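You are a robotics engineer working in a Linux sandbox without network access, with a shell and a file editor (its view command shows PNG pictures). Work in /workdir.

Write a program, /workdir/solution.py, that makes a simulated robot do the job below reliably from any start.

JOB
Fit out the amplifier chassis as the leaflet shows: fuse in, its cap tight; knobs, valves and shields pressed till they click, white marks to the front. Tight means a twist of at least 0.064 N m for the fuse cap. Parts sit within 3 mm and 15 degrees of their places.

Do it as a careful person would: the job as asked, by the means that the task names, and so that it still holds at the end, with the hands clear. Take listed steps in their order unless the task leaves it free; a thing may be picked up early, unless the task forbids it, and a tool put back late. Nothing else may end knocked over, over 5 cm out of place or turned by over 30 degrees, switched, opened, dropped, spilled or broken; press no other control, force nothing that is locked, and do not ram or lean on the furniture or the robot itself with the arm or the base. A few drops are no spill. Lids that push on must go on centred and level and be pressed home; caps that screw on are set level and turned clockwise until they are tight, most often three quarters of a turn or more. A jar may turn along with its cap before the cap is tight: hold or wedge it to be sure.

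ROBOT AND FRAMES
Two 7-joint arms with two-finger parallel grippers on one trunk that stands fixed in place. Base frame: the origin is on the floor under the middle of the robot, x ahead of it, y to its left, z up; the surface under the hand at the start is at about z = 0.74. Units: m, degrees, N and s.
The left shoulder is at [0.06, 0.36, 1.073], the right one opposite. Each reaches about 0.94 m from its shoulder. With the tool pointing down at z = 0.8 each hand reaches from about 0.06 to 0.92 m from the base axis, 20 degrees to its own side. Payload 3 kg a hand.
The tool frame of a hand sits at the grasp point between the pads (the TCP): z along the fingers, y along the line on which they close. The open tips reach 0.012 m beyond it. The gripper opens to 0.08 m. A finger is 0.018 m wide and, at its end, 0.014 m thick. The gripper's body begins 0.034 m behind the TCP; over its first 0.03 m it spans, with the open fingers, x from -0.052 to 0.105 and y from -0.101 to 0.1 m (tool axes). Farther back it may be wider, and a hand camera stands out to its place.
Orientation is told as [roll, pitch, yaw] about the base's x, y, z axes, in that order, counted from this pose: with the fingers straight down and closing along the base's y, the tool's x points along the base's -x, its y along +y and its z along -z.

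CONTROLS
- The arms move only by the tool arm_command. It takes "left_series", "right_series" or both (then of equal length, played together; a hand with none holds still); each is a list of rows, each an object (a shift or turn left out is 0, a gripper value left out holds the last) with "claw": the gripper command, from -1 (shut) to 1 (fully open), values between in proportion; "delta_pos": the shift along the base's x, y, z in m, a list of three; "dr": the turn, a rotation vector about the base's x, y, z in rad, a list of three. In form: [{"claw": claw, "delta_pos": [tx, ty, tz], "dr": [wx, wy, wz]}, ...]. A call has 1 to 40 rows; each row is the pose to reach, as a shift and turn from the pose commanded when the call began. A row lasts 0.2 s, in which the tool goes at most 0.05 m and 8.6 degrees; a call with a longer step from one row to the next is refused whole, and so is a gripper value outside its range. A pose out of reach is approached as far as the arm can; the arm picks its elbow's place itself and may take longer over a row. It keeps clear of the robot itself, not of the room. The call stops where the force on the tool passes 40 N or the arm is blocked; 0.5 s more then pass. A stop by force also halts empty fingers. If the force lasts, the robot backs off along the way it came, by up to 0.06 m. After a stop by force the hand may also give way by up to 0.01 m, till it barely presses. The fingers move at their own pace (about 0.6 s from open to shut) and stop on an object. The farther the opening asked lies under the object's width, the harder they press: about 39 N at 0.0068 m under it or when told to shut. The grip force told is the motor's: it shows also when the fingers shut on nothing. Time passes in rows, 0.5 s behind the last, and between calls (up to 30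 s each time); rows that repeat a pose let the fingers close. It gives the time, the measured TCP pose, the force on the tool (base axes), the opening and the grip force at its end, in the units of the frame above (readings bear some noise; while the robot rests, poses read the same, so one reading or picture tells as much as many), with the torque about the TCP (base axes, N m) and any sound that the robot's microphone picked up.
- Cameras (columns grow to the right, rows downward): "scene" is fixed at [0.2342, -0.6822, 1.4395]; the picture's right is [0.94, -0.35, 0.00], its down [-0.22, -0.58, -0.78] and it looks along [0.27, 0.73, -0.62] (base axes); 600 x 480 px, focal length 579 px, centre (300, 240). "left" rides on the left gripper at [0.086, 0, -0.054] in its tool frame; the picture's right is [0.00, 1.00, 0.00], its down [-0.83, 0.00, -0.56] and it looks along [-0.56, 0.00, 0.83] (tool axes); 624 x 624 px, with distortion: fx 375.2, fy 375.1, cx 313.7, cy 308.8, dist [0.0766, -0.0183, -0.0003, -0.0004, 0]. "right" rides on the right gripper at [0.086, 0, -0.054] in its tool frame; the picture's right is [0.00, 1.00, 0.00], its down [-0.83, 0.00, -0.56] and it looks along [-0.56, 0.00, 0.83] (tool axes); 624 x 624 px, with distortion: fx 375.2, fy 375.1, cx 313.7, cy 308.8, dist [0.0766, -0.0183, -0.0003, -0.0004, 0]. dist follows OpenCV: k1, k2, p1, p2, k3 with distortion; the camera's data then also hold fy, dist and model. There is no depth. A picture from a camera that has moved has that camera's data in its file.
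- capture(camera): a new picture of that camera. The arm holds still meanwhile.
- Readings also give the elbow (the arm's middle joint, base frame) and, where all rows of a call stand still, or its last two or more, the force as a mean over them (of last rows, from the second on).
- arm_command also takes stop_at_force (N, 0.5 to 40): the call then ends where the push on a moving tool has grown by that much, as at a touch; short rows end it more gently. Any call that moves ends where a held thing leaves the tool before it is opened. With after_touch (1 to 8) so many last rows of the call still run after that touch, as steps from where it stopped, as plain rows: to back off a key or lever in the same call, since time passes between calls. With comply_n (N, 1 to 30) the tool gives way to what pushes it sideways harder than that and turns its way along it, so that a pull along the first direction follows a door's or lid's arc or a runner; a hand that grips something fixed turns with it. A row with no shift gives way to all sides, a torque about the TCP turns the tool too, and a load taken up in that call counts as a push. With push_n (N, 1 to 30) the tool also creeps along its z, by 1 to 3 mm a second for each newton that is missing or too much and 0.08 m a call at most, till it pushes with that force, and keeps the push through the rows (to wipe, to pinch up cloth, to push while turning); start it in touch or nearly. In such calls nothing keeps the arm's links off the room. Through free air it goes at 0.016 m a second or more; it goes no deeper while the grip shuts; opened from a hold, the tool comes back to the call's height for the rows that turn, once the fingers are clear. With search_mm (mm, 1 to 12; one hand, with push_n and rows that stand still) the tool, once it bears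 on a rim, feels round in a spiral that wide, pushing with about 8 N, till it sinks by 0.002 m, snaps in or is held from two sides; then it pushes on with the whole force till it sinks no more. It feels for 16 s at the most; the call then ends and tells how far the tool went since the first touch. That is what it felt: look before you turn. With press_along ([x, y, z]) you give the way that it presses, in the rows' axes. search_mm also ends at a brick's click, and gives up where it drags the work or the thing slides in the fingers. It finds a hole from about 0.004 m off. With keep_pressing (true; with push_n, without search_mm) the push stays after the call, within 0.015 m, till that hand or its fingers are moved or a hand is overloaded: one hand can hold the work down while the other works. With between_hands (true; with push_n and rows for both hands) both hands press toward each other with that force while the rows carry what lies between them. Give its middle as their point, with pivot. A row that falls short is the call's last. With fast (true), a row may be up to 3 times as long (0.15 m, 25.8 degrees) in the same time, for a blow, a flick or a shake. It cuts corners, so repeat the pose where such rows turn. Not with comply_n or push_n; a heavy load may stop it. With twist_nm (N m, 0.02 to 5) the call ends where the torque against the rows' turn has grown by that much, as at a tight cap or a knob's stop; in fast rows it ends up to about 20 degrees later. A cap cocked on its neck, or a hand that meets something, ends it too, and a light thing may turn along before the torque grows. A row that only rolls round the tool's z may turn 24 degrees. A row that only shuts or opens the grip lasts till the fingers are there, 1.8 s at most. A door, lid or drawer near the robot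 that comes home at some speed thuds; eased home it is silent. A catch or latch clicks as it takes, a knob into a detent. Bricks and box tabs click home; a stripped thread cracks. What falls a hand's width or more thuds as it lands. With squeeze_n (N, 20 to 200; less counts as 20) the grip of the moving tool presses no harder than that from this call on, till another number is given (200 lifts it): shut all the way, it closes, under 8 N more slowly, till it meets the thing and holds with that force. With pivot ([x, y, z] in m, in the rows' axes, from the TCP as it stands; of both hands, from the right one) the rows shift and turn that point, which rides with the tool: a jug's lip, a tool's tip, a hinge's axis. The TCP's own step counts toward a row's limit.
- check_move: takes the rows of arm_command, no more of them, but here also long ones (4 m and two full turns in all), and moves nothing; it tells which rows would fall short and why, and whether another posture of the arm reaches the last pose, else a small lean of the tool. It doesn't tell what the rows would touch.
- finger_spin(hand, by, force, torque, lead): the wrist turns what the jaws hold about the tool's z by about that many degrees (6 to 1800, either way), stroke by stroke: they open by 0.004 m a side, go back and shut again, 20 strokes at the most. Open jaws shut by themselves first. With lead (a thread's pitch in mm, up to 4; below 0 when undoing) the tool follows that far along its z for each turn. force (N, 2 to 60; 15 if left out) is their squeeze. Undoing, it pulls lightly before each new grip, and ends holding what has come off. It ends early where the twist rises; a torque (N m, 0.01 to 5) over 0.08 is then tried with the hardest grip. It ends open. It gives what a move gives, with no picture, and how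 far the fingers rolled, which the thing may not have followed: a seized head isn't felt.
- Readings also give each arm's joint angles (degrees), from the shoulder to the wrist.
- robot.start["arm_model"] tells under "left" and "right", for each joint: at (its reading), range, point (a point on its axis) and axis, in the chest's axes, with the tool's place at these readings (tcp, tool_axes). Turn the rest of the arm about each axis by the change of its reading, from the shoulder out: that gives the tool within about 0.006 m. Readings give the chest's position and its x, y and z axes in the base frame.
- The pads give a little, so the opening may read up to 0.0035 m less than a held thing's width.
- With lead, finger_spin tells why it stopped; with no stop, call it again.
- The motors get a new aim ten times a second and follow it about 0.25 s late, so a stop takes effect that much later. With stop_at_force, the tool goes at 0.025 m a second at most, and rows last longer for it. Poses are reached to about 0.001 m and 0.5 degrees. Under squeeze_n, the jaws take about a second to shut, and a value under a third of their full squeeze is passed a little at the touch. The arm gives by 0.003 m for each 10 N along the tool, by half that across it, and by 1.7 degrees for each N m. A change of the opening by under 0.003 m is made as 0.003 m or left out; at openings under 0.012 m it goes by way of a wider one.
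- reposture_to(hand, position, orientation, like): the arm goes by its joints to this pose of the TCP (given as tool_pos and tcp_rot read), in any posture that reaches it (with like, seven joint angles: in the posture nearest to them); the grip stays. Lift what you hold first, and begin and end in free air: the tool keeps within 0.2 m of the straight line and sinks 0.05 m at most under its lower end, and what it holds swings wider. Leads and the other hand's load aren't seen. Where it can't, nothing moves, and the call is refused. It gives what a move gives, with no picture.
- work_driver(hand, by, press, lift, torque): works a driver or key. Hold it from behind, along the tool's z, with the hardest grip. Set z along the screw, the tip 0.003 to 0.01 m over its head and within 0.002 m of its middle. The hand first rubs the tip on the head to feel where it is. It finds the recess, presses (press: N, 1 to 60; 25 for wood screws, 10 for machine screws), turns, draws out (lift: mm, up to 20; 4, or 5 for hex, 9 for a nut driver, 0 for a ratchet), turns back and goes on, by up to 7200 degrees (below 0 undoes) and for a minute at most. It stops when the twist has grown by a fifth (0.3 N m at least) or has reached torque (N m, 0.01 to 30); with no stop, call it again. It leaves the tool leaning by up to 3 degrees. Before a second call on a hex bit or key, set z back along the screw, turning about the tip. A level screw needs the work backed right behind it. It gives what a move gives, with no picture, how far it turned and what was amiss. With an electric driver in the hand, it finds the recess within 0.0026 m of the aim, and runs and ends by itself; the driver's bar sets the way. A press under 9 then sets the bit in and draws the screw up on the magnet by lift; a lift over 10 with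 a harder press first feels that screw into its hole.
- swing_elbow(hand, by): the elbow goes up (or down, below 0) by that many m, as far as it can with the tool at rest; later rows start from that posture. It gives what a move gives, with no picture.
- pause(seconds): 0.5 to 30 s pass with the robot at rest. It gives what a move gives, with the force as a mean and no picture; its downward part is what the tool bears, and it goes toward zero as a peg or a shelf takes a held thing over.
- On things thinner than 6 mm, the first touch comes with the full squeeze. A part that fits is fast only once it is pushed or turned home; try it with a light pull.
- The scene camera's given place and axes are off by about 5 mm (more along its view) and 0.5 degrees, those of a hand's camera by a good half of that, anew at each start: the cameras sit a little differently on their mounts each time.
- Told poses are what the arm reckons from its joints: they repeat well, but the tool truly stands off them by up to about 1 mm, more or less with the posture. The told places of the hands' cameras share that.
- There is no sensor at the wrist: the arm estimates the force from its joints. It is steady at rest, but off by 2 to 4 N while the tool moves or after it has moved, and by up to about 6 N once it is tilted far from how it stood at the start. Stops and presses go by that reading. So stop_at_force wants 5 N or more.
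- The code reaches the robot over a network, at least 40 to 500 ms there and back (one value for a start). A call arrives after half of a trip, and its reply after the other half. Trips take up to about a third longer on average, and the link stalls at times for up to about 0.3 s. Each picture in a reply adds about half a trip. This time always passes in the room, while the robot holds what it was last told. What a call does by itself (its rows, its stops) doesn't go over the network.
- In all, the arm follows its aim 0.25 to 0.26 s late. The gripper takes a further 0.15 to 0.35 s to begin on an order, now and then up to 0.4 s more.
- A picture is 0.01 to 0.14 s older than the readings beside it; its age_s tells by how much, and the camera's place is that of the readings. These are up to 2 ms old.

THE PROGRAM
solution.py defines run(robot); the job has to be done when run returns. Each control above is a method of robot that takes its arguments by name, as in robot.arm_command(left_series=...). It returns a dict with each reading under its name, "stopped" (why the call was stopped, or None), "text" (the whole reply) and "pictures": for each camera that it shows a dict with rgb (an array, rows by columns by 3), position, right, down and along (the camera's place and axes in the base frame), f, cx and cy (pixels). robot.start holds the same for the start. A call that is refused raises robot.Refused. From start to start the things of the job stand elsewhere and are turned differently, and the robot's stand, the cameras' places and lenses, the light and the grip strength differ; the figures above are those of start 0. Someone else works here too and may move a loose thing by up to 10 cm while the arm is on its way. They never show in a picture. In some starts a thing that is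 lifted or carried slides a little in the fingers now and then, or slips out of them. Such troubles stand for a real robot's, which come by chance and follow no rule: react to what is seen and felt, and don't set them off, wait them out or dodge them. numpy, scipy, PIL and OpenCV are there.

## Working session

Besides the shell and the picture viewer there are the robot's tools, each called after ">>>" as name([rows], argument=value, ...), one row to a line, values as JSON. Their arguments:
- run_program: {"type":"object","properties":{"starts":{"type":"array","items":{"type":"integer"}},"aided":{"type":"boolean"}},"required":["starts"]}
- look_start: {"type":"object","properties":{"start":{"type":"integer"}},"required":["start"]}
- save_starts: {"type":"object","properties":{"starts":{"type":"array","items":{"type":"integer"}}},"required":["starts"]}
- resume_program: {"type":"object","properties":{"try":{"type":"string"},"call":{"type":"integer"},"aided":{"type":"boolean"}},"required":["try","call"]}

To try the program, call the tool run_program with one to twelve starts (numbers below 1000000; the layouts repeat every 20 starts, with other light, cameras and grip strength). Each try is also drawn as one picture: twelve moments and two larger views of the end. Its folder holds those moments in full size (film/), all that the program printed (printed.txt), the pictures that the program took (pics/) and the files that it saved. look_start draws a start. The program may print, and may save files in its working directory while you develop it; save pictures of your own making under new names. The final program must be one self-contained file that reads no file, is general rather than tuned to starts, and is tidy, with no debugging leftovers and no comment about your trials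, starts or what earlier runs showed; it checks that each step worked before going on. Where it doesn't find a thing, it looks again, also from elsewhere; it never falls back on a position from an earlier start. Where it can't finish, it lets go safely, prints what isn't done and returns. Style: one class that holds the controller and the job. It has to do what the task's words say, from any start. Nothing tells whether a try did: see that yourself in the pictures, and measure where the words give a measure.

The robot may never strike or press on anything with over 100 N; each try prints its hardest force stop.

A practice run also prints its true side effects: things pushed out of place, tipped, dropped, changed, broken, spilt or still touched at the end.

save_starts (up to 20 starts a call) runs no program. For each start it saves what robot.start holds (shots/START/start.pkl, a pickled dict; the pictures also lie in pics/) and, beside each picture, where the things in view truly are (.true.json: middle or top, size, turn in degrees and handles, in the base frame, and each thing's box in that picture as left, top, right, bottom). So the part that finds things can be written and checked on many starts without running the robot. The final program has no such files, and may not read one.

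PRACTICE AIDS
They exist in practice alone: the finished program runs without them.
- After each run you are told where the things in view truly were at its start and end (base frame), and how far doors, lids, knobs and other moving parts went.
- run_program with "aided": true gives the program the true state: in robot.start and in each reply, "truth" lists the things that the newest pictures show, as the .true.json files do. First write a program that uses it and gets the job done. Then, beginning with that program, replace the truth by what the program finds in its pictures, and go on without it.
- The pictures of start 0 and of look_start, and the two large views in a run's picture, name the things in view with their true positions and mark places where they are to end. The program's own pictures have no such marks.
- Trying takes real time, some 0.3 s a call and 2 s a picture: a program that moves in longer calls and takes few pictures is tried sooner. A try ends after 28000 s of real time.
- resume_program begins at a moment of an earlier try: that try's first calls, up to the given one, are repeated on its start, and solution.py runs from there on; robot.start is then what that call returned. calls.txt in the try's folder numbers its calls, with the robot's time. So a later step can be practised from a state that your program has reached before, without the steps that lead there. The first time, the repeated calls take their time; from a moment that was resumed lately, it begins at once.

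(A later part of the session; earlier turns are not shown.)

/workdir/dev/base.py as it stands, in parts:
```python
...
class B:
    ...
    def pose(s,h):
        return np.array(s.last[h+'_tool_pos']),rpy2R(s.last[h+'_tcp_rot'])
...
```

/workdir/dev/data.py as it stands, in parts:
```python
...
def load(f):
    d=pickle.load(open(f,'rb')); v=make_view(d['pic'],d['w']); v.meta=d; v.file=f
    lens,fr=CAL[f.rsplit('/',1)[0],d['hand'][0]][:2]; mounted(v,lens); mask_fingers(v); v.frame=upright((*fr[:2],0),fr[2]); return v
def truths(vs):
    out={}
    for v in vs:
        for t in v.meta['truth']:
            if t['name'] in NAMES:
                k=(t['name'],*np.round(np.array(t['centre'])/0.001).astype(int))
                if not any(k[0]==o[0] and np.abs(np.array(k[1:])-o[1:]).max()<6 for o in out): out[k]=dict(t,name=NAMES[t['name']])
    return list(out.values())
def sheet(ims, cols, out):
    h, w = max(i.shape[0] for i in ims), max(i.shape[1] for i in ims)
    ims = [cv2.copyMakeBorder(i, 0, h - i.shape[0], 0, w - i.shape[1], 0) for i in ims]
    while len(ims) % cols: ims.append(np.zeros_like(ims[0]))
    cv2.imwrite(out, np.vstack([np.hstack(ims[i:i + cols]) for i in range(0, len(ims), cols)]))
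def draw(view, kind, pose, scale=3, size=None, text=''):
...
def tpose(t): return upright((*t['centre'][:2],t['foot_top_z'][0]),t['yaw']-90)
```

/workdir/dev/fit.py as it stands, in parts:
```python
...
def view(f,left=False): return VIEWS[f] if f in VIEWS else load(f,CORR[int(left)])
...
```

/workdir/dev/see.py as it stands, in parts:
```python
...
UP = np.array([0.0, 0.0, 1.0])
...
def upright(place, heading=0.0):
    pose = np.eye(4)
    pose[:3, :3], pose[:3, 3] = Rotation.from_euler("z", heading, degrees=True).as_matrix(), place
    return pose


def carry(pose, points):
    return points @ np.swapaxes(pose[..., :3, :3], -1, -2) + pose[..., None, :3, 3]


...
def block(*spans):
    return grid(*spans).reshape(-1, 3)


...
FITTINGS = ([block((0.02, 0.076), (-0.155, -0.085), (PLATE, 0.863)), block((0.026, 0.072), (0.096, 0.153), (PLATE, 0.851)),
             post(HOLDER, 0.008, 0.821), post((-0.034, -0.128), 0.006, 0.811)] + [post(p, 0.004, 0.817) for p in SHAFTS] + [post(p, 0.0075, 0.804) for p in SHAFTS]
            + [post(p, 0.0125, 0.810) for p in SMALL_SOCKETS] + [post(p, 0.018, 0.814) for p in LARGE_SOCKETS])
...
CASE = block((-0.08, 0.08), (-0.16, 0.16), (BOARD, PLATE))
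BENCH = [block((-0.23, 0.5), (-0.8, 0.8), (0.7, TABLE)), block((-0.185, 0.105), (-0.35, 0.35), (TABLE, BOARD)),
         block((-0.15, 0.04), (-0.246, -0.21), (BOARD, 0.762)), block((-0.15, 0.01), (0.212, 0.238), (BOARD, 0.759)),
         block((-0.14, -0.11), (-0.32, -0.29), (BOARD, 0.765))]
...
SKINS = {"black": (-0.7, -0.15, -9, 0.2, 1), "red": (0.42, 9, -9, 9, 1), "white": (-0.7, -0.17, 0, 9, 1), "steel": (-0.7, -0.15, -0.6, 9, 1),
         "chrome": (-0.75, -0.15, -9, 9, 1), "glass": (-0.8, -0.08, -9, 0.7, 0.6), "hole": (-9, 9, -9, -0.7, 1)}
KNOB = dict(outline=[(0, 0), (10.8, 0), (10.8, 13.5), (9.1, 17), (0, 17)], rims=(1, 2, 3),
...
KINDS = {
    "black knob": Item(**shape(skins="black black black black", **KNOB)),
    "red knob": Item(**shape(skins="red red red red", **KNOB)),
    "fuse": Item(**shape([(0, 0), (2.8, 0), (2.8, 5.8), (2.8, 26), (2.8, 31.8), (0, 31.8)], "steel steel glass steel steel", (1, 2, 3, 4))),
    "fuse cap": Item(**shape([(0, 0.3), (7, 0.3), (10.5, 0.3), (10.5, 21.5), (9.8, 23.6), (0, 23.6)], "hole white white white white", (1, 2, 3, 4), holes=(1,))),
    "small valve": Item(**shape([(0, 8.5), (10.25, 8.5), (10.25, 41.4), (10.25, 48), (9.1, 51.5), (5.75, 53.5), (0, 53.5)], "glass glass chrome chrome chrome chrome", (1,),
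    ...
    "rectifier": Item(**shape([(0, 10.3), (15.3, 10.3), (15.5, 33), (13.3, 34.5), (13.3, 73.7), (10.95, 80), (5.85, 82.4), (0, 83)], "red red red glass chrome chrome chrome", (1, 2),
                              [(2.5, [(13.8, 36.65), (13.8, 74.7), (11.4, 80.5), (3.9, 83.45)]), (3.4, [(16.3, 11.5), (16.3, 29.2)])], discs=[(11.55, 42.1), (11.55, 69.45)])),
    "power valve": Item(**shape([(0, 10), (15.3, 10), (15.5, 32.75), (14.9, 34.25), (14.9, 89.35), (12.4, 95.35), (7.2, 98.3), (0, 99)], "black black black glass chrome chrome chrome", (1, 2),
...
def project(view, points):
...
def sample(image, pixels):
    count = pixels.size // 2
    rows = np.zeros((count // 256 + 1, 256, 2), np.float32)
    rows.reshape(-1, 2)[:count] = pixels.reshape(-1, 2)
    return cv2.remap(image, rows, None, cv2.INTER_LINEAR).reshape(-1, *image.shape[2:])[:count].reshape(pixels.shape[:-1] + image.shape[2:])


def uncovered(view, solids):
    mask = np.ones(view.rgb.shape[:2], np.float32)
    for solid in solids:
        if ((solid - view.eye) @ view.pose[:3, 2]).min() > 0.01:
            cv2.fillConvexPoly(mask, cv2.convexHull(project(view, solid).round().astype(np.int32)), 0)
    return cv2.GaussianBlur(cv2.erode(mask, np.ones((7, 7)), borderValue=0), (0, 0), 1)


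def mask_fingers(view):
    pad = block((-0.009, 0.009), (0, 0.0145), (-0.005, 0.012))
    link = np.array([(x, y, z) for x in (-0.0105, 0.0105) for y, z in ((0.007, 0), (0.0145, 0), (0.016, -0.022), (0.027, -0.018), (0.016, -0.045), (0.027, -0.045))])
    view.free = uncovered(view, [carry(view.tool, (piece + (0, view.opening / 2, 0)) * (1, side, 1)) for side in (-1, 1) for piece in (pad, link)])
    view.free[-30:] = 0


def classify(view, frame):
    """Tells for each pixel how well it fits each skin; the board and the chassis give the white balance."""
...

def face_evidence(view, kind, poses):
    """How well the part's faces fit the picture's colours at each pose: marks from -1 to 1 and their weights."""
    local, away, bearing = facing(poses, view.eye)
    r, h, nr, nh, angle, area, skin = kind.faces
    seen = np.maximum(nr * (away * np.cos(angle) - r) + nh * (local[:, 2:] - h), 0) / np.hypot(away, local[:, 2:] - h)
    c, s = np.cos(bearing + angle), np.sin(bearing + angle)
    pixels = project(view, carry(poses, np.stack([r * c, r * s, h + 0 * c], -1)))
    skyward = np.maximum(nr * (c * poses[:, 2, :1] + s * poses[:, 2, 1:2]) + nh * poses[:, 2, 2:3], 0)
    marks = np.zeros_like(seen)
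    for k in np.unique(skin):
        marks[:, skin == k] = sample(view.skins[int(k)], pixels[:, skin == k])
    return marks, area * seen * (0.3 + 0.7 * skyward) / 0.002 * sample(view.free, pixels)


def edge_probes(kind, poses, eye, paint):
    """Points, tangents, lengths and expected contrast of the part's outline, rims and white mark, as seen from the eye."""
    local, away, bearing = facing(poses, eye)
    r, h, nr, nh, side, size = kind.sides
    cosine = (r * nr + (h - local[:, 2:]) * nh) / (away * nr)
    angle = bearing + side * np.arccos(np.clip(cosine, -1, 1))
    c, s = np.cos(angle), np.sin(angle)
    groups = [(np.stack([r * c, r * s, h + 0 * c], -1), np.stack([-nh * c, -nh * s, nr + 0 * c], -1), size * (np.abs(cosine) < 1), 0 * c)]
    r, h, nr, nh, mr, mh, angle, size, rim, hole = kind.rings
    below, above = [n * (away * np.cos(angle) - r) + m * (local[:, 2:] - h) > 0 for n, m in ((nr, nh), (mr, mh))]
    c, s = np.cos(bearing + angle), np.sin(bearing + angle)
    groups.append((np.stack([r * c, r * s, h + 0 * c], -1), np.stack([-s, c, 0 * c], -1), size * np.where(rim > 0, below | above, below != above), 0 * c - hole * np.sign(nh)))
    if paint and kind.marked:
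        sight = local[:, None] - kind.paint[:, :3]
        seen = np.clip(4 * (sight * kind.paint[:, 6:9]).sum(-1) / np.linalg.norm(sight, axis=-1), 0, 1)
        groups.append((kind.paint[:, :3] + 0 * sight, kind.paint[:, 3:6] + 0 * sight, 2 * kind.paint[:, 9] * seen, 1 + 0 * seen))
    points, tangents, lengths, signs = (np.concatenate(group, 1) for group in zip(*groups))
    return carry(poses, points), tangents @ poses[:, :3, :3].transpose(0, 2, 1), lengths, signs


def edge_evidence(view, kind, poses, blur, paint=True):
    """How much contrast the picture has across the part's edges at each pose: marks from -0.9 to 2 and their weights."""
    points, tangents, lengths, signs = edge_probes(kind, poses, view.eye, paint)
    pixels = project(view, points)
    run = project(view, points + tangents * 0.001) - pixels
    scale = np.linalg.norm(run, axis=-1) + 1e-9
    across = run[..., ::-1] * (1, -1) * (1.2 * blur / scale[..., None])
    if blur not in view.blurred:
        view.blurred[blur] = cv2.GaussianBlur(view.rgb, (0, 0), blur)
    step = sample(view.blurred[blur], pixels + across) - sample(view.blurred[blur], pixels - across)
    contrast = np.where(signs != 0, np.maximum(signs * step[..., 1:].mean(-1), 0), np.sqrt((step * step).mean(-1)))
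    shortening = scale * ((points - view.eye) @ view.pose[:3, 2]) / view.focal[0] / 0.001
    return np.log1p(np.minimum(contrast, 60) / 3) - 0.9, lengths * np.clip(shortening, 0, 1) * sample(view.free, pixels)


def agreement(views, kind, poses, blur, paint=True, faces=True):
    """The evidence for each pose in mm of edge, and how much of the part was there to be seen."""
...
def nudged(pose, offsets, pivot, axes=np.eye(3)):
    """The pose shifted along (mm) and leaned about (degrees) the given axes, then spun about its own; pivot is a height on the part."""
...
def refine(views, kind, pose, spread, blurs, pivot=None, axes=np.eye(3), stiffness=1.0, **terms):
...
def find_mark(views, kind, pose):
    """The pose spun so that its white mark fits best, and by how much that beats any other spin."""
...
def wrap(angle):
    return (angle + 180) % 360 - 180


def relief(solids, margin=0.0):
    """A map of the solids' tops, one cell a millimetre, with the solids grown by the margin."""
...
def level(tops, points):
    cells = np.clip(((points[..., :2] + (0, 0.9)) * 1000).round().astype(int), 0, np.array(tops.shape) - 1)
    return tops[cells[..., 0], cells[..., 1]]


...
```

```bash
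cd /workdir; sed -i 's/"glass": (-0.8, -0.08, -9, 0.7, 0.6)/"glass": (-0.8, -0.08, -9, 9, 0.7)/' dev/see.py
cat >> dev/see.py <<'EOF'


def track_held(view, kind, pose, pivot):
    """Where the part sits in the fingers now: it may have slid, tipped and spun between the pads."""
    axes = view.tool[:3, :3]
    trials = np.zeros((17 * 5 * 11, 7))
    trials[:, [0, 2, 4]] = block(np.arange(-4, 5, 2), np.arange(-8, 25, 2), np.arange(-25, 26, 5))
    poses = nudged(pose, trials, pivot, axes)
    start = poses[(agreement([view], kind, poses, 3, paint=False, faces=False)[0] - np.abs(trials) @ (2, 0, 0.5, 0, 0.3, 0, 0)).argmax()]
    options = []
    for first, spread in ((pose, (0.6, 0.3, 0.6, 0.5, 1, 0, 3)), (start, (1.5, 0.4, 1.5, 0.5, 3, 0, 0))):
        if first is start:
            first = refine([view], kind, first, spread, (3, 3, 2, 2, 1.3), pivot, axes, paint=False, faces=False)
            first, spread = find_mark([view], kind, first)[0] if kind.marked else first, (0.8, 0.3, 0.8, 0.5, 1.5, 0, 3)
        options.append(refine([view], kind, first, spread, FINE, pivot, axes, faces=False))
    scores, seen = agreement([view], kind, np.array(options), 1.3, faces=False)
    best = int(scores[1] > 1.04 * scores[0] + 2)
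    return options[best], scores[best] / (seen[best] + 1), best, scores


FINE = (2, 1.3, 1.3, 1.3, 0.8, 0.8, 0.8, 0.8)
EOF
cat > dev/h1.py <<'EOF'
from data import *
from collections import defaultdict
cv2.setNumThreads(1)
SEQ=['black knob']*3+['red knob','fuse','fuse cap']+['small valve']*3+['shield']*3+['rectifier']+['power valve']*2
rng=np.random.default_rng(1); R=defaultdict(list)
def near(v,name):
    T=[t for t in truths([v]) if t['name']==name]
    return min(T,key=lambda t:np.linalg.norm(np.array(t['centre'][:2])-v.meta['pose'][:2])) if T else None
def head(P): return np.degrees(np.arctan2(P[1,0],P[0,0]))
def rel(v,P,s):
    G=np.linalg.inv(v.tool)@P; c=G[:3,3]+G[:3,2]*s
    return np.r_[c*1000,np.degrees(np.arctan2(G[0,2],-G[2,2])),np.degrees(np.arctan2(G[1,0],G[0,0]))],G
for r in sorted(glob.glob('runs/012*'))[int(sys.argv[1])::2]:
    for n,name in enumerate(SEQ):
        if not glob.glob(f'{r}/{n:02d}f.pkl') or (r[-3:]=='104' and n in(9,10,11,14)): continue
        a,c,d,f=[load(f'{r}/{n:02d}{t}.pkl') for t in 'acdf']; k=KINDS[name]
        for v in (a,c,d,f): classify(v,v.frame)
        t=near(a,name); T=tpose(t); P=nudged(T,np.r_[rng.normal(0,1.5,2),0,0,0,0,rng.uniform(-180,180)],0)[0]
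        P=refine([a],k,P,(2,2,.3,.3,.3,0,0),(3,3,2,2,1.3,1.3),paint=False); m=0
        if k.marked: P,m=find_mark([a],k,P)
        P=refine([a],k,P,(.7,.7,.3,.3,.3,0,3),FINE,faces=False)
        s,w=agreement([a],k,P[None],1.3)
        ea=np.r_[(P-T)[:2,3]*1000,wrap(head(P)-head(T))*k.marked,m,s[0]/w[0]]
        grip=c.meta['pose'][2]-T[2,3]
        Pc=refine([c],k,P,(1,1,.2,.5,.5,0,3),FINE,grip,faces=False)
        gc,G=rel(c,Pc,grip); s,w=agreement([c],k,Pc[None],1.3,faces=False); qc=s[0]/w[0]
        Pd,q,b,sc=track_held(d,k,d.tool@G,grip); gd,_=rel(d,Pd,grip)
        if not k.marked: gd[4]=gc[4]=0
        dd=gd-gc; dd[4]=wrap(dd[4])
        R[name].append(np.r_[ea,gc[:4],qc,dd,q])
        if b or np.abs(dd[:3]).max()>1 or abs(ea[2])>7: print(r[-3:],n,name,'a',ea,'d',dd,round(q,2),b,sc)
for k,v in R.items(): print(f'{k:12s} med',np.median(v,0),'\n             sd ',np.std(v,0),'min',np.min(v,0)[[3,4,9,15]])
EOF
time (python dev/h1.py 0 > /tmp/o1 2>&1 & python dev/h1.py 1 > /tmp/o2 2>&1; wait); cat /tmp/o1 /tmp/o2
```

```text
101 4 fuse a [-0.97  0.06 -0.    0.    0.3 ] d [-0.46 -0.51 20.96  5.78  0.  ] 1.02 1 [55.49 75.04]
101 5 fuse cap a [-0.25 -0.27 -0.    0.    1.21] d [-4.68 -0.25 24.92 21.17  0.  ] 0.92 1 [121.81 130.57]
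101 12 rectifier a [ -0.81   0.83   7.77 188.01   0.92] d [-0.33  0.27  0.14 -0.35 -1.8 ] 1.01 0 [464.81 461.77]
109 4 fuse a [ 0.22 -0.77 -0.    0.    0.2 ] d [ 0.26  0.49 20.76  1.01  0.  ] 0.82 1 [57.33 66.44]
black knob   med [ -0.35  -0.09  -0.16 181.71   0.95   0.19   0.13  -0.75   0.21   1.3   -0.11   0.02   0.08   0.09  -0.08   1.34] 
             sd  [ 0.51  0.75  1.22 36.29  0.12  0.77  0.17  0.38  0.2   0.26  0.11  0.03  0.11  0.17  0.92  0.17] min [91.88  0.74  0.75  1.1 ]
red knob     med [  0.51   0.29   0.52 183.88   1.05  -1.16   0.11  -0.41   0.16   1.38   0.21  -0.    -0.12   0.24  -0.     1.48] 
             sd  [ 0.41  0.26  0.72 22.8   0.11  0.28  0.16  0.12  0.08  0.25  0.14  0.1   0.08  0.12  0.56  0.06] min [142.39   0.86   0.88   1.47]
fuse         med [-0.22 -0.56  0.    0.    0.24  0.01  1.11 -0.04  0.45 -0.17  0.09 -0.31 20.76  1.01  0.    0.94] 
             sd  [0.49 0.35 0.   0.   0.04 0.09 0.95 0.12 0.4  0.08 0.31 0.43 9.87 2.48 0.   0.08] min [ 0.    0.2  -0.18  0.82]
fuse cap     med [ 0.08 -0.22  0.    0.    1.16 -0.41  0.11 -0.18  0.24  1.33 -2.35 -0.17 12.47 10.47  0.    1.13] 
             sd  [ 0.33  0.05  0.    0.    0.05  0.28  0.07  0.39  0.12  0.12  2.33  0.08 12.45 10.71  0.    0.21] min [0.   1.11 1.22 0.92]
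small valve  med [ -0.23  -0.04   0.09 247.53   1.    -0.25   0.07  -0.65  -0.17   1.25  -0.05   0.01  -0.1   -0.23  -0.47   1.53] 
             sd  [ 0.42  0.97  0.69 14.5   0.07  0.24  0.26  0.23  0.22  0.14  0.2   0.13  0.19  0.28  0.86  0.17] min [226.44   0.87   1.05   1.16]
shield       med [ 0.44  0.07  0.    0.    0.65 -0.39 -0.05 -0.64  0.04  0.88  0.11  0.01 -0.11  0.09  0.    1.06] 
             sd  [0.34 0.93 0.   0.   0.07 0.37 0.12 0.19 0.2  0.14 0.14 0.05 0.09 0.14 0.   0.12] min [0.   0.57 0.71 0.9 ]
rectifier    med [ -0.35   0.08   6.24 188.01   0.77   0.24   0.53  -0.09  -0.15   0.68  -0.12   0.02  -0.05  -0.35  -1.28   0.85] 
             sd  [ 0.25  0.62  1.7  50.78  0.09  0.53  0.12  0.06  0.49  0.15  0.2   0.13  0.11  0.21  0.71  0.09] min [92.2   0.72  0.66  0.81]
power valve  med [  0.58  -0.08   1.02 335.25   0.9   -1.21   0.03  -0.21  -0.41   1.1   -0.1   -0.06  -0.15   0.03  -0.23   1.25] 
             sd  [  0.32   0.76   2.25 104.32   0.08   1.13   0.18   0.59   4.85   0.2    0.26   0.21   0.22   0.29   0.79   0.25] min [87.42  0.74  0.78  0.9 ]
102 5 fuse cap a [ 0.8  -0.13 -0.    0.    1.22] d [-4.16  0.2  23.54 24.28  0.  ] 0.97 1 [122.12 137.07]
102 6 small valve a [  0.06   0.62   8.77 133.15   0.96] d [-0.75  0.27  0.1   0.62 -2.96] 1.03 0 [213.57 132.93]
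102 12 rectifier a [  0.3    0.16   7.02 281.01   0.97] d [ 0.56 -0.1  -0.46  0.1   0.32] 1.06 0 [481.5  473.57]
104 3 red knob a [  0.45  -0.34  -0.06 190.5    1.08] d [ -6.41  -1.6   22.73  33.14 108.41] 0.64 1 [ 81.91 126.19]
104 4 fuse a [ 0.94 -0.33  0.    0.    0.53] d [-0.5   1.08 20.8  -0.31  0.  ] 1.24 1 [65.42 94.41]
104 5 fuse cap a [ 0.85 -0.42  0.    0.    1.25] d [-4.32 -0.38 24.2  22.97  0.  ] 1.1 1 [136.49 160.31]
116 12 rectifier a [ -1.05  -0.69   8.42 187.41   0.75] d [ 0.11 -0.18 -0.15  0.52  1.18] 0.67 0 [305.65 293.53]
116 13 power valve a [ -0.97  -1.37   0.18 366.32   0.9 ] d [ 0.8  -0.37  7.24  0.42  0.82] 1.31 1 [568.56 718.47]
black knob   med [  0.53  -0.14  -0.28 189.34   1.01  -0.3   -0.15  -0.67   0.18   1.45  -0.12   0.04   0.1    0.33   0.22   1.45] 
             sd  [ 0.32  0.36  0.98 30.52  0.1   0.42  0.22  0.38  6.97  0.15  0.06  0.07  0.06  0.15  0.44  0.23] min [98.51  0.94  1.14  1.04]
red knob     med [  0.9   -0.34  -0.12 187.82   1.05  -0.67   0.11   0.05   0.17   1.31  -0.1   -0.04   0.08   0.23   0.34   1.24] 
             sd  [ 0.27  0.12  0.12  3.23  0.06  0.39  0.26  0.41  0.31  0.08  3.04  0.75 10.72 15.52 51.04  0.37] min [182.72   0.94   1.23   0.64]
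fuse         med [ 0.4  -0.33  0.    0.    0.44  0.28  1.57  0.3   0.35  0.21 -0.13 -0.83 -0.03 -0.31  0.    1.21] 
             sd  [0.55 0.36 0.   0.   0.09 0.31 1.59 0.05 0.29 0.05 0.2  0.9  9.91 0.4  0.   0.08] min [0.   0.31 0.14 1.05]
fuse cap     med [ 0.82 -0.27  0.    0.    1.24 -0.06 -0.19 -0.14 -0.05  1.25 -4.24 -0.09 23.87 23.63  0.    1.03] 
             sd  [0.03 0.14 0.   0.   0.01 0.19 0.21 0.13 0.02 0.1  0.08 0.29 0.33 0.66 0.   0.07] min [0.   1.22 1.15 0.97]
small valve  med [  0.08   0.13   0.7  263.87   1.1   -0.12  -0.    -0.53  -0.26   1.39  -0.06   0.08   0.02  -0.07  -0.01   1.51] 
             sd  [ 0.65  0.51  2.71 42.35  0.09  0.72  0.28  0.41  0.35  0.17  0.31  0.16  0.19  0.3   1.3   0.19] min [133.15   0.96   1.15   1.03]
shield       med [-0.11 -0.37  0.    0.    0.72 -0.72  0.01 -0.74 -0.17  0.85  0.19 -0.02 -0.11  0.1   0.    1.  ] 
             sd  [0.57 0.44 0.   0.   0.05 0.12 0.15 0.09 0.17 0.1  0.12 0.05 0.1  0.13 0.   0.14] min [0.   0.65 0.63 0.84]
rectifier    med [  0.3   -0.08   7.02 192.97   0.97  -0.03   0.25   0.17  -0.14   1.09   0.14  -0.1   -0.15   0.1    0.32   1.06] 
             sd  [ 0.65  0.36  1.58 42.87  0.13  0.49  0.27  0.22  0.16  0.23  0.21  0.05  0.16  0.26  2.52  0.25] min [187.41   0.75   0.64   0.67]
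power valve  med [ -0.21  -0.9   -1.91 390.7    1.    -0.16   0.04   0.34  -0.09   1.4    0.2   -0.15  -0.07   0.08   0.76   1.32] 
             sd  [ 0.81  0.51  1.09 34.27  0.05  0.38  0.26  0.29  0.24  0.11  0.34  0.1   2.93  0.14  0.14  0.12] min [323.38   0.9    1.17   1.1 ]
real	0m21.966s
user	0m40.008s
sys	0m0.824s
```

```bash
cd /workdir; cat > dev/h2.py <<'EOF'
from data import *
SEQ=['black knob']*3+['red knob','fuse','fuse cap']+['small valve']*3+['shield']*3+['rectifier']+['power valve']*2
def near(v,name):
    T=[t for t in truths([v]) if t['name']==name]
    return min(T,key=lambda t:np.linalg.norm(np.array(t['centre'][:2])-v.meta['pose'][:2])) if T else None
ims=[]
size=tuple(map(int,sys.argv[2].split(',')))
for a in sys.argv[3:]:
    r,n=a.split('/')
    for tag in 'acdf':
        v=load(f'runs/012_start{r}/{n}{tag}.pkl'); name=SEQ[int(n)]; t=near(v,name); k=KINDS[name]
        if t is None: ims.append(np.zeros((9,9,3),np.uint8)); continue
        P=refine([v],k,tpose(t),(.7,.7,.3,.2,.2,0,0),FINE,faces=False)
        ims.append(draw(v,k,P,float(sys.argv[1]),size,a+tag))
sheet(ims,8,'/tmp/a.png')
EOF
python dev/h2.py 1.6 125,170 101/04 109/04 101/05 102/05 104/03 116/04
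```

```text
(no output)
```

View /tmp/a.png

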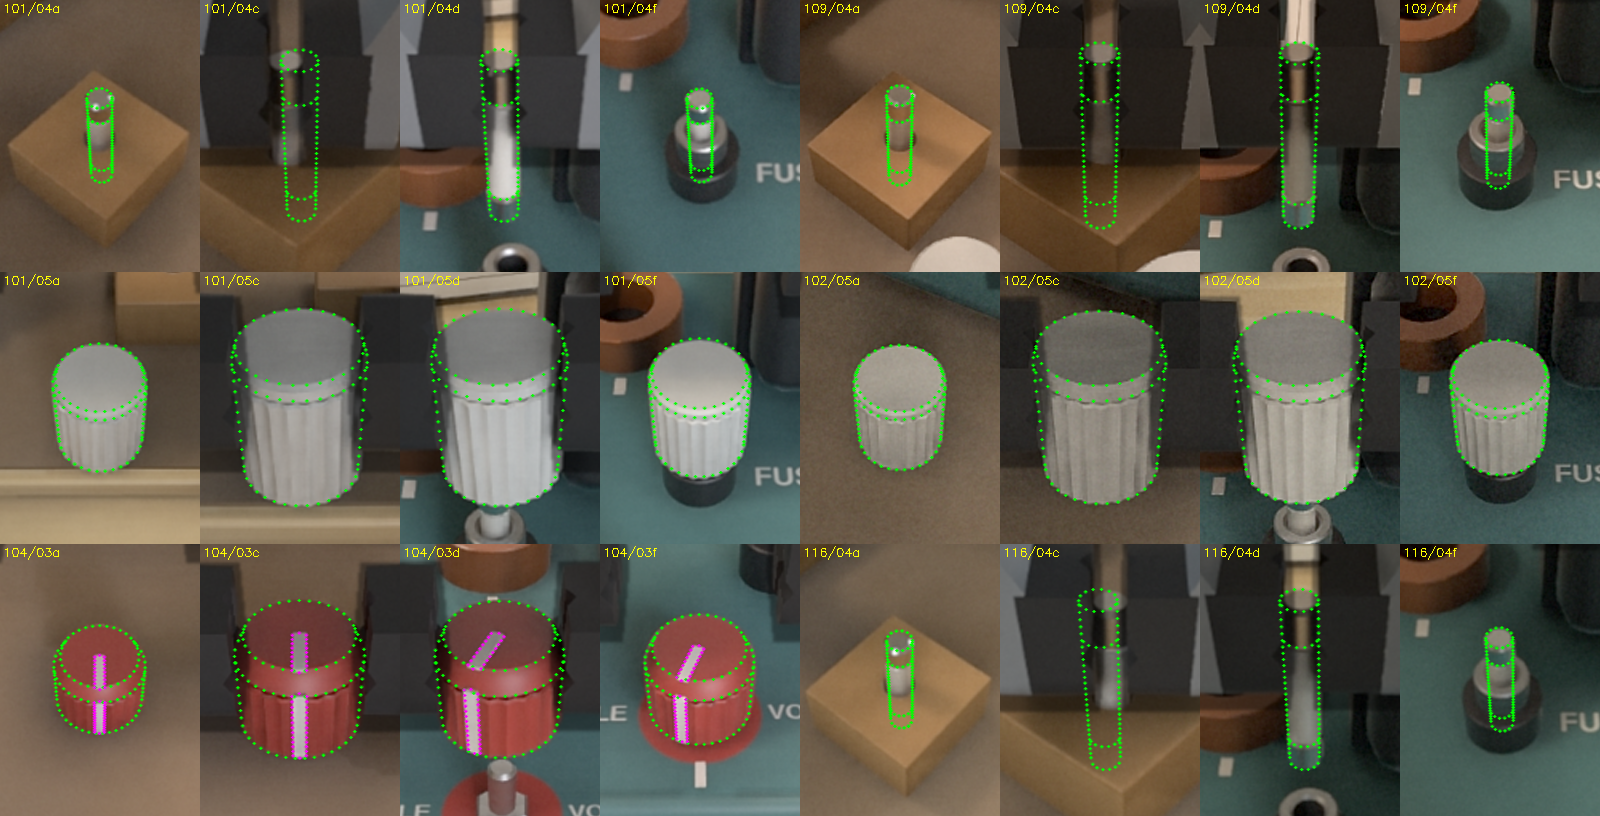

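```bash
cd /workdir; sed -i "s/sheet(ims,8/sheet(ims,int(__import__('os').environ.get('C',8))/" dev/h2.py; C=6 python dev/h2.py 1.7 150,330 101/12 102/12 116/12
```

```text
(no output)
```

View /tmp/a.png

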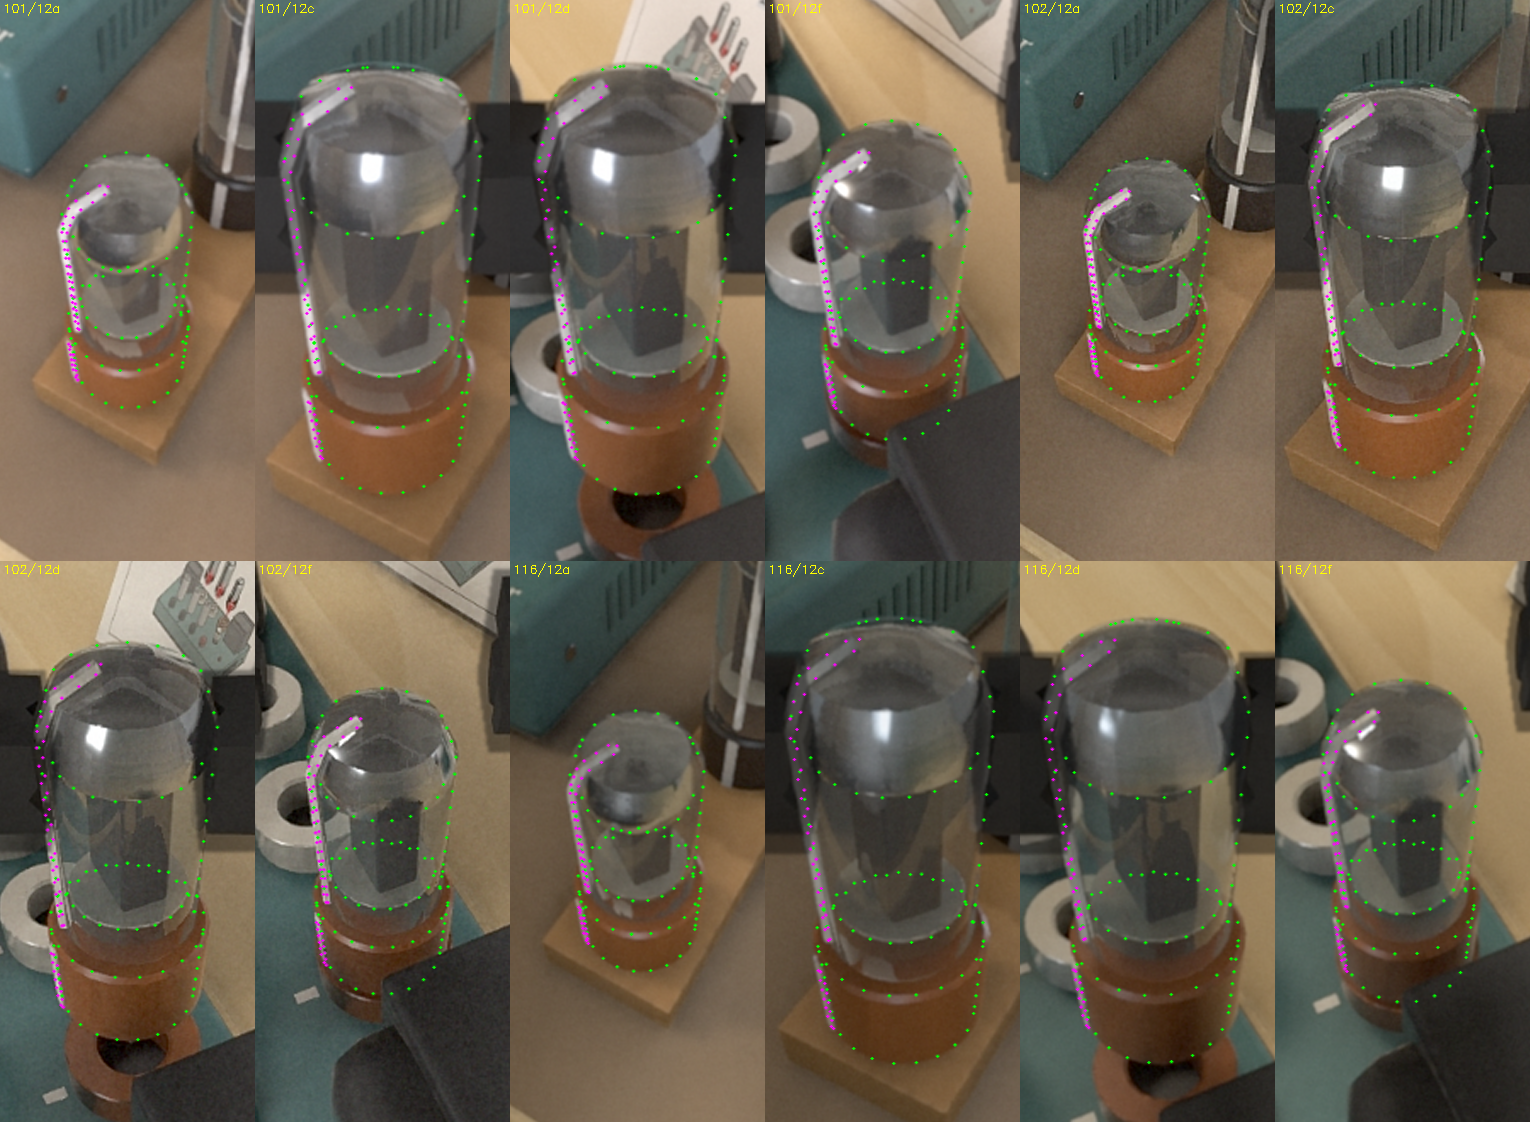

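```bash
cd /workdir; python - <<'EOF'
s=open('dev/see.py').read()
s=s.replace("seen = np.clip(4 * (sight * kind.paint[:, 6:9]).sum(-1) / np.linalg.norm(sight, axis=-1), 0, 1)","seen = np.clip(2.5 * (sight * kind.paint[:, 6:9]).sum(-1) / np.linalg.norm(sight, axis=-1) - 0.3, 0, 1)")
s=s.replace('''    pixels = project(view, carry(poses, np.stack([r * c, r * s, h + 0 * c], -1)))
''','''    points = carry(poses, np.stack([r * c, r * s, h + 0 * c], -1))
    pixels = project(view, points)
''').replace("/ 0.002 * sample(view.free, pixels)","/ 0.002 * visible(view, points, pixels)").replace("np.clip(shortening, 0, 1) * sample(view.free, pixels)","np.clip(shortening, 0, 1) * visible(view, points, pixels)")
s=s.replace('''def face_evidence''','''def visible(view, points, pixels):
    return sample(view.free, pixels) * (points[..., 2] > level(view.ground, points) - 0.005)


def face_evidence''')
a=s.index('def track_held')
s=s[:a]+'''def track_held(view, kind, pose):
    """Where the part sits in the fingers now: it may have slid down, tipped and spun between the pads."""
    across = view.tool[:3, 1]
    axes = np.c_[np.cross(across, UP), across, UP]
    pivot = (view.tool[:3, 3] - pose[:3, 3]) @ pose[:3, 2]
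    trials = np.zeros((5 * 15 * 11, 7))
    trials[:, [0, 2, 4]] = block(np.linspace(-4, 4, 5), np.linspace(6, min(1000 * (pivot - kind.length) - 10, -5), 15), np.linspace(-25, 25, 11))
    poses = nudged(pose, trials, pivot, axes)
    slid = poses[(agreement([view], kind, poses, 3, paint=False)[0] - np.abs(trials) @ (2, 0, 0.5, 0, 0.3, 0, 0)).argmax()]
    options = [pose, refine([view], kind, slid, (1.5, 0.4, 1.5, 0.5, 3, 0, 0), COARSE, pivot, axes, paint=False)]
    if kind.marked:
        options += [find_mark([view], kind, option)[0] for option in options]
    options = np.array([refine([view], kind, option, (0.7, 0.3, 0.7, 0.5, 1.2, 0, 3), FINE, pivot, axes, faces=False) for option in options])
    scores, seen = agreement([view], kind, options, 1.3)
    best = (scores - np.array([0, 0.06, 0.02, 0.06])[:len(scores)] * seen).argmax()
    return options[best], scores[best] / (seen[best] + 1), best, scores


COARSE = (3, 3, 2, 2, 1.3, 1.3)
FINE = (2, 1.3, 1.3, 1.3, 0.8, 0.8, 0.8, 0.8)
'''
s=s.replace("(2.5, [(13.8, 36.65), (13.8, 74.7), (11.4, 80.5), (3.9, 83.45)]), (3.4, [(16.3, 11.5), (16.3, 29.2)])","(2.4, [(13.4, 36.65), (13.4, 74.7), (11.4, 80.5), (3.9, 83.45)]), (3.4, [(16.1, 11.5), (16.1, 29.2)])")
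s=s.replace('''    return cv2.GaussianBlur(cv2.erode(mask, np.ones((7, 7)), borderValue=0), (0, 0), 1)''','''    return cv2.GaussianBlur(cv2.erode(mask, np.ones((margin, margin)), borderValue=0), (0, 0), 1)''').replace("def uncovered(view, solids):","def uncovered(view, solids, margin=7):")
s=s.replace("for piece in (pad, link)])","for piece in (pad, link)], 7 if view.opening > 0.01 else 1)")
open('dev/see.py','w').write(s)
s=open('dev/data.py').read()
s=s.replace("v.frame=upright((*fr[:2],0),fr[2]); return v","v.frame=upright((*fr[:2],0),fr[2]); v.ground=GR.setdefault(tuple(fr),None) if GR.get(tuple(fr)) is not None else relief([carry(v.frame,s) for s in BENCH+[CASE]+FITTINGS]); GR[tuple(fr)]=v.ground; return v\nGR={}")
open('dev/data.py','w').write(s)
s=open('dev/h1.py').read()
s=s.replace("d.tool@G,grip)","d.tool@G)").replace("s,w=agreement([c],k,Pc[None],1.3,faces=False)","s,w=agreement([c],k,Pc[None],1.3)").replace("[int(sys.argv[1])::2]","").replace("        if not glob","        if (n>5)!=int(sys.argv[1]) or not glob")
open('dev/h1.py','w').write(s)
EOF
time (python dev/h1.py 0 > /tmp/o1 2>&1 & python dev/h1.py 1 > /tmp/o2 2>&1; wait); cat /tmp/o1 /tmp/o2
```

```text
101 5 fuse cap a [-0.25 -0.27 -0.    0.    1.21] d [ 2.9  -0.34 14.17 40.56  0.  ] 1.1 1 [230.26 269.41]
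102 5 fuse cap a [ 0.85 -0.12  0.    0.    1.22] d [ 2.62 -0.19 15.78 28.66  0.  ] 0.96 1 [242.83 261.91]
104 3 red knob a [  0.4   -0.31   0.06 188.76   1.08] d [-0.15 -0.03  0.33 -0.1  23.8 ] 1.06 2 [ 99.88 127.12 301.94 159.65]
104 4 fuse a [ 0.44 -0.79  0.    0.    1.11] d [ 4.21  0.85 11.08 -9.09  0.  ] 0.93 1 [ 94.32 103.49]
104 5 fuse cap a [ 0.89 -0.41 -0.    0.    1.25] d [ 3.47 -0.27 14.67 33.68  0.  ] 1.06 1 [237.76 280.38]
109 5 fuse cap a [ 0.48 -0.15 -0.    0.    1.11] d [-6.53  0.11 14.86 26.35  0.  ] 0.55 1 [ 80.98 144.57]
black knob   med [  0.37  -0.13  -0.16 182.18   1.    -0.17  -0.05  -0.65   0.2    1.13  -0.15   0.02   0.1    0.27   0.11   1.19] 
             sd  [ 0.52  0.61  1.09 33.84  0.12  0.62  0.23  0.4   5.12  0.19  0.11  0.05  0.11  0.17  0.78  0.16] min [91.88  0.78  0.62  0.9 ]
red knob     med [  0.52  -0.04  -0.03 182.64   1.05  -0.63   0.12  -0.3    0.22   1.16  -0.03  -0.01   0.03   0.28   0.1    1.12] 
             sd  [ 0.44  0.29  0.4  24.51  0.09  0.48  0.21  0.36  0.18  0.2   0.14  0.06  0.15  0.16  8.87  0.19] min [120.32   0.85   0.64   0.77]
fuse         med [-0.1  -0.56  0.    0.    0.79 -0.22 -0.39  0.21  0.4   0.68 -0.01  0.37  0.09 -0.47  0.    0.91] 
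             sd  [0.59 0.41 0.   0.   0.17 0.2  0.88 0.14 0.26 0.17 1.57 0.36 4.1  3.22 0.   0.07] min [0.   0.6  0.4  0.88]
fuse cap     med [ 0.66 -0.21  0.    0.    1.22 -0.22  0.03 -0.1   0.01  0.96  2.76 -0.23 14.77 31.17  0.    1.01] 
             sd  [0.46 0.11 0.   0.   0.05 0.27 0.21 0.3  0.2  0.18 4.14 0.17 0.58 5.45 0.   0.22] min [0.   1.11 0.62 0.55]
102 6 small valve a [ 0.09  0.18  8.84 88.12  0.86] d [-0.84  0.17  0.28 -0.69 -1.61] 0.74 0 [237.31 216.2  237.31 215.79]
116 13 power valve a [ -1.11  -1.53   0.26 336.6    0.89] d [-1.32 -0.08  9.15 -0.91  0.22] 0.99 1 [724.27 856.15 724.27 856.15]
small valve  med [  0.04  -0.03   0.11 230.92   1.02  -0.13   0.01  -0.51  -0.21   1.13   0.01   0.02  -0.05  -0.16   0.03   1.24] 
             sd  [ 0.57  0.76  2.15 38.93  0.1   0.5   0.27  0.28  0.33  0.15  0.31  0.17  0.22  0.35  1.15  0.16] min [88.12  0.86  0.85  0.74]
shield       med [ 0.32 -0.02  0.    0.    0.65 -0.53 -0.03 -0.72 -0.01  0.73  0.17 -0.02 -0.07  0.    0.    0.76] 
             sd  [0.45 0.79 0.   0.   0.07 0.32 0.13 0.22 0.17 0.09 0.12 0.05 0.09 0.12 0.   0.07] min [0.   0.57 0.54 0.64]
rectifier    med [ 0.03 -0.17  4.26 99.62  0.77  0.22  0.31  0.11 -0.31  0.67 -0.13 -0.03  0.03 -0.13 -0.25  0.62] 
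             sd  [ 0.46  0.52  3.74 22.97  0.1   0.53  0.53  0.22  0.37  0.11  0.19  0.22  0.15  0.23  2.01  0.12] min [61.01  0.68  0.57  0.47]
power valve  med [  0.18  -0.19  -0.75 336.6    0.89  -1.09   0.04   0.06  -0.5    0.97  -0.01  -0.01   0.1    0.15  -0.27   0.99] 
             sd  [  0.62   0.8    1.74 106.74   0.07   0.86   0.2    0.5    3.85   0.17   0.54   0.09   2.64   0.46   0.6    0.15] min [73.21  0.74  0.58  0.66]
real	0m32.370s
user	0m53.152s
sys	0m0.956s
```

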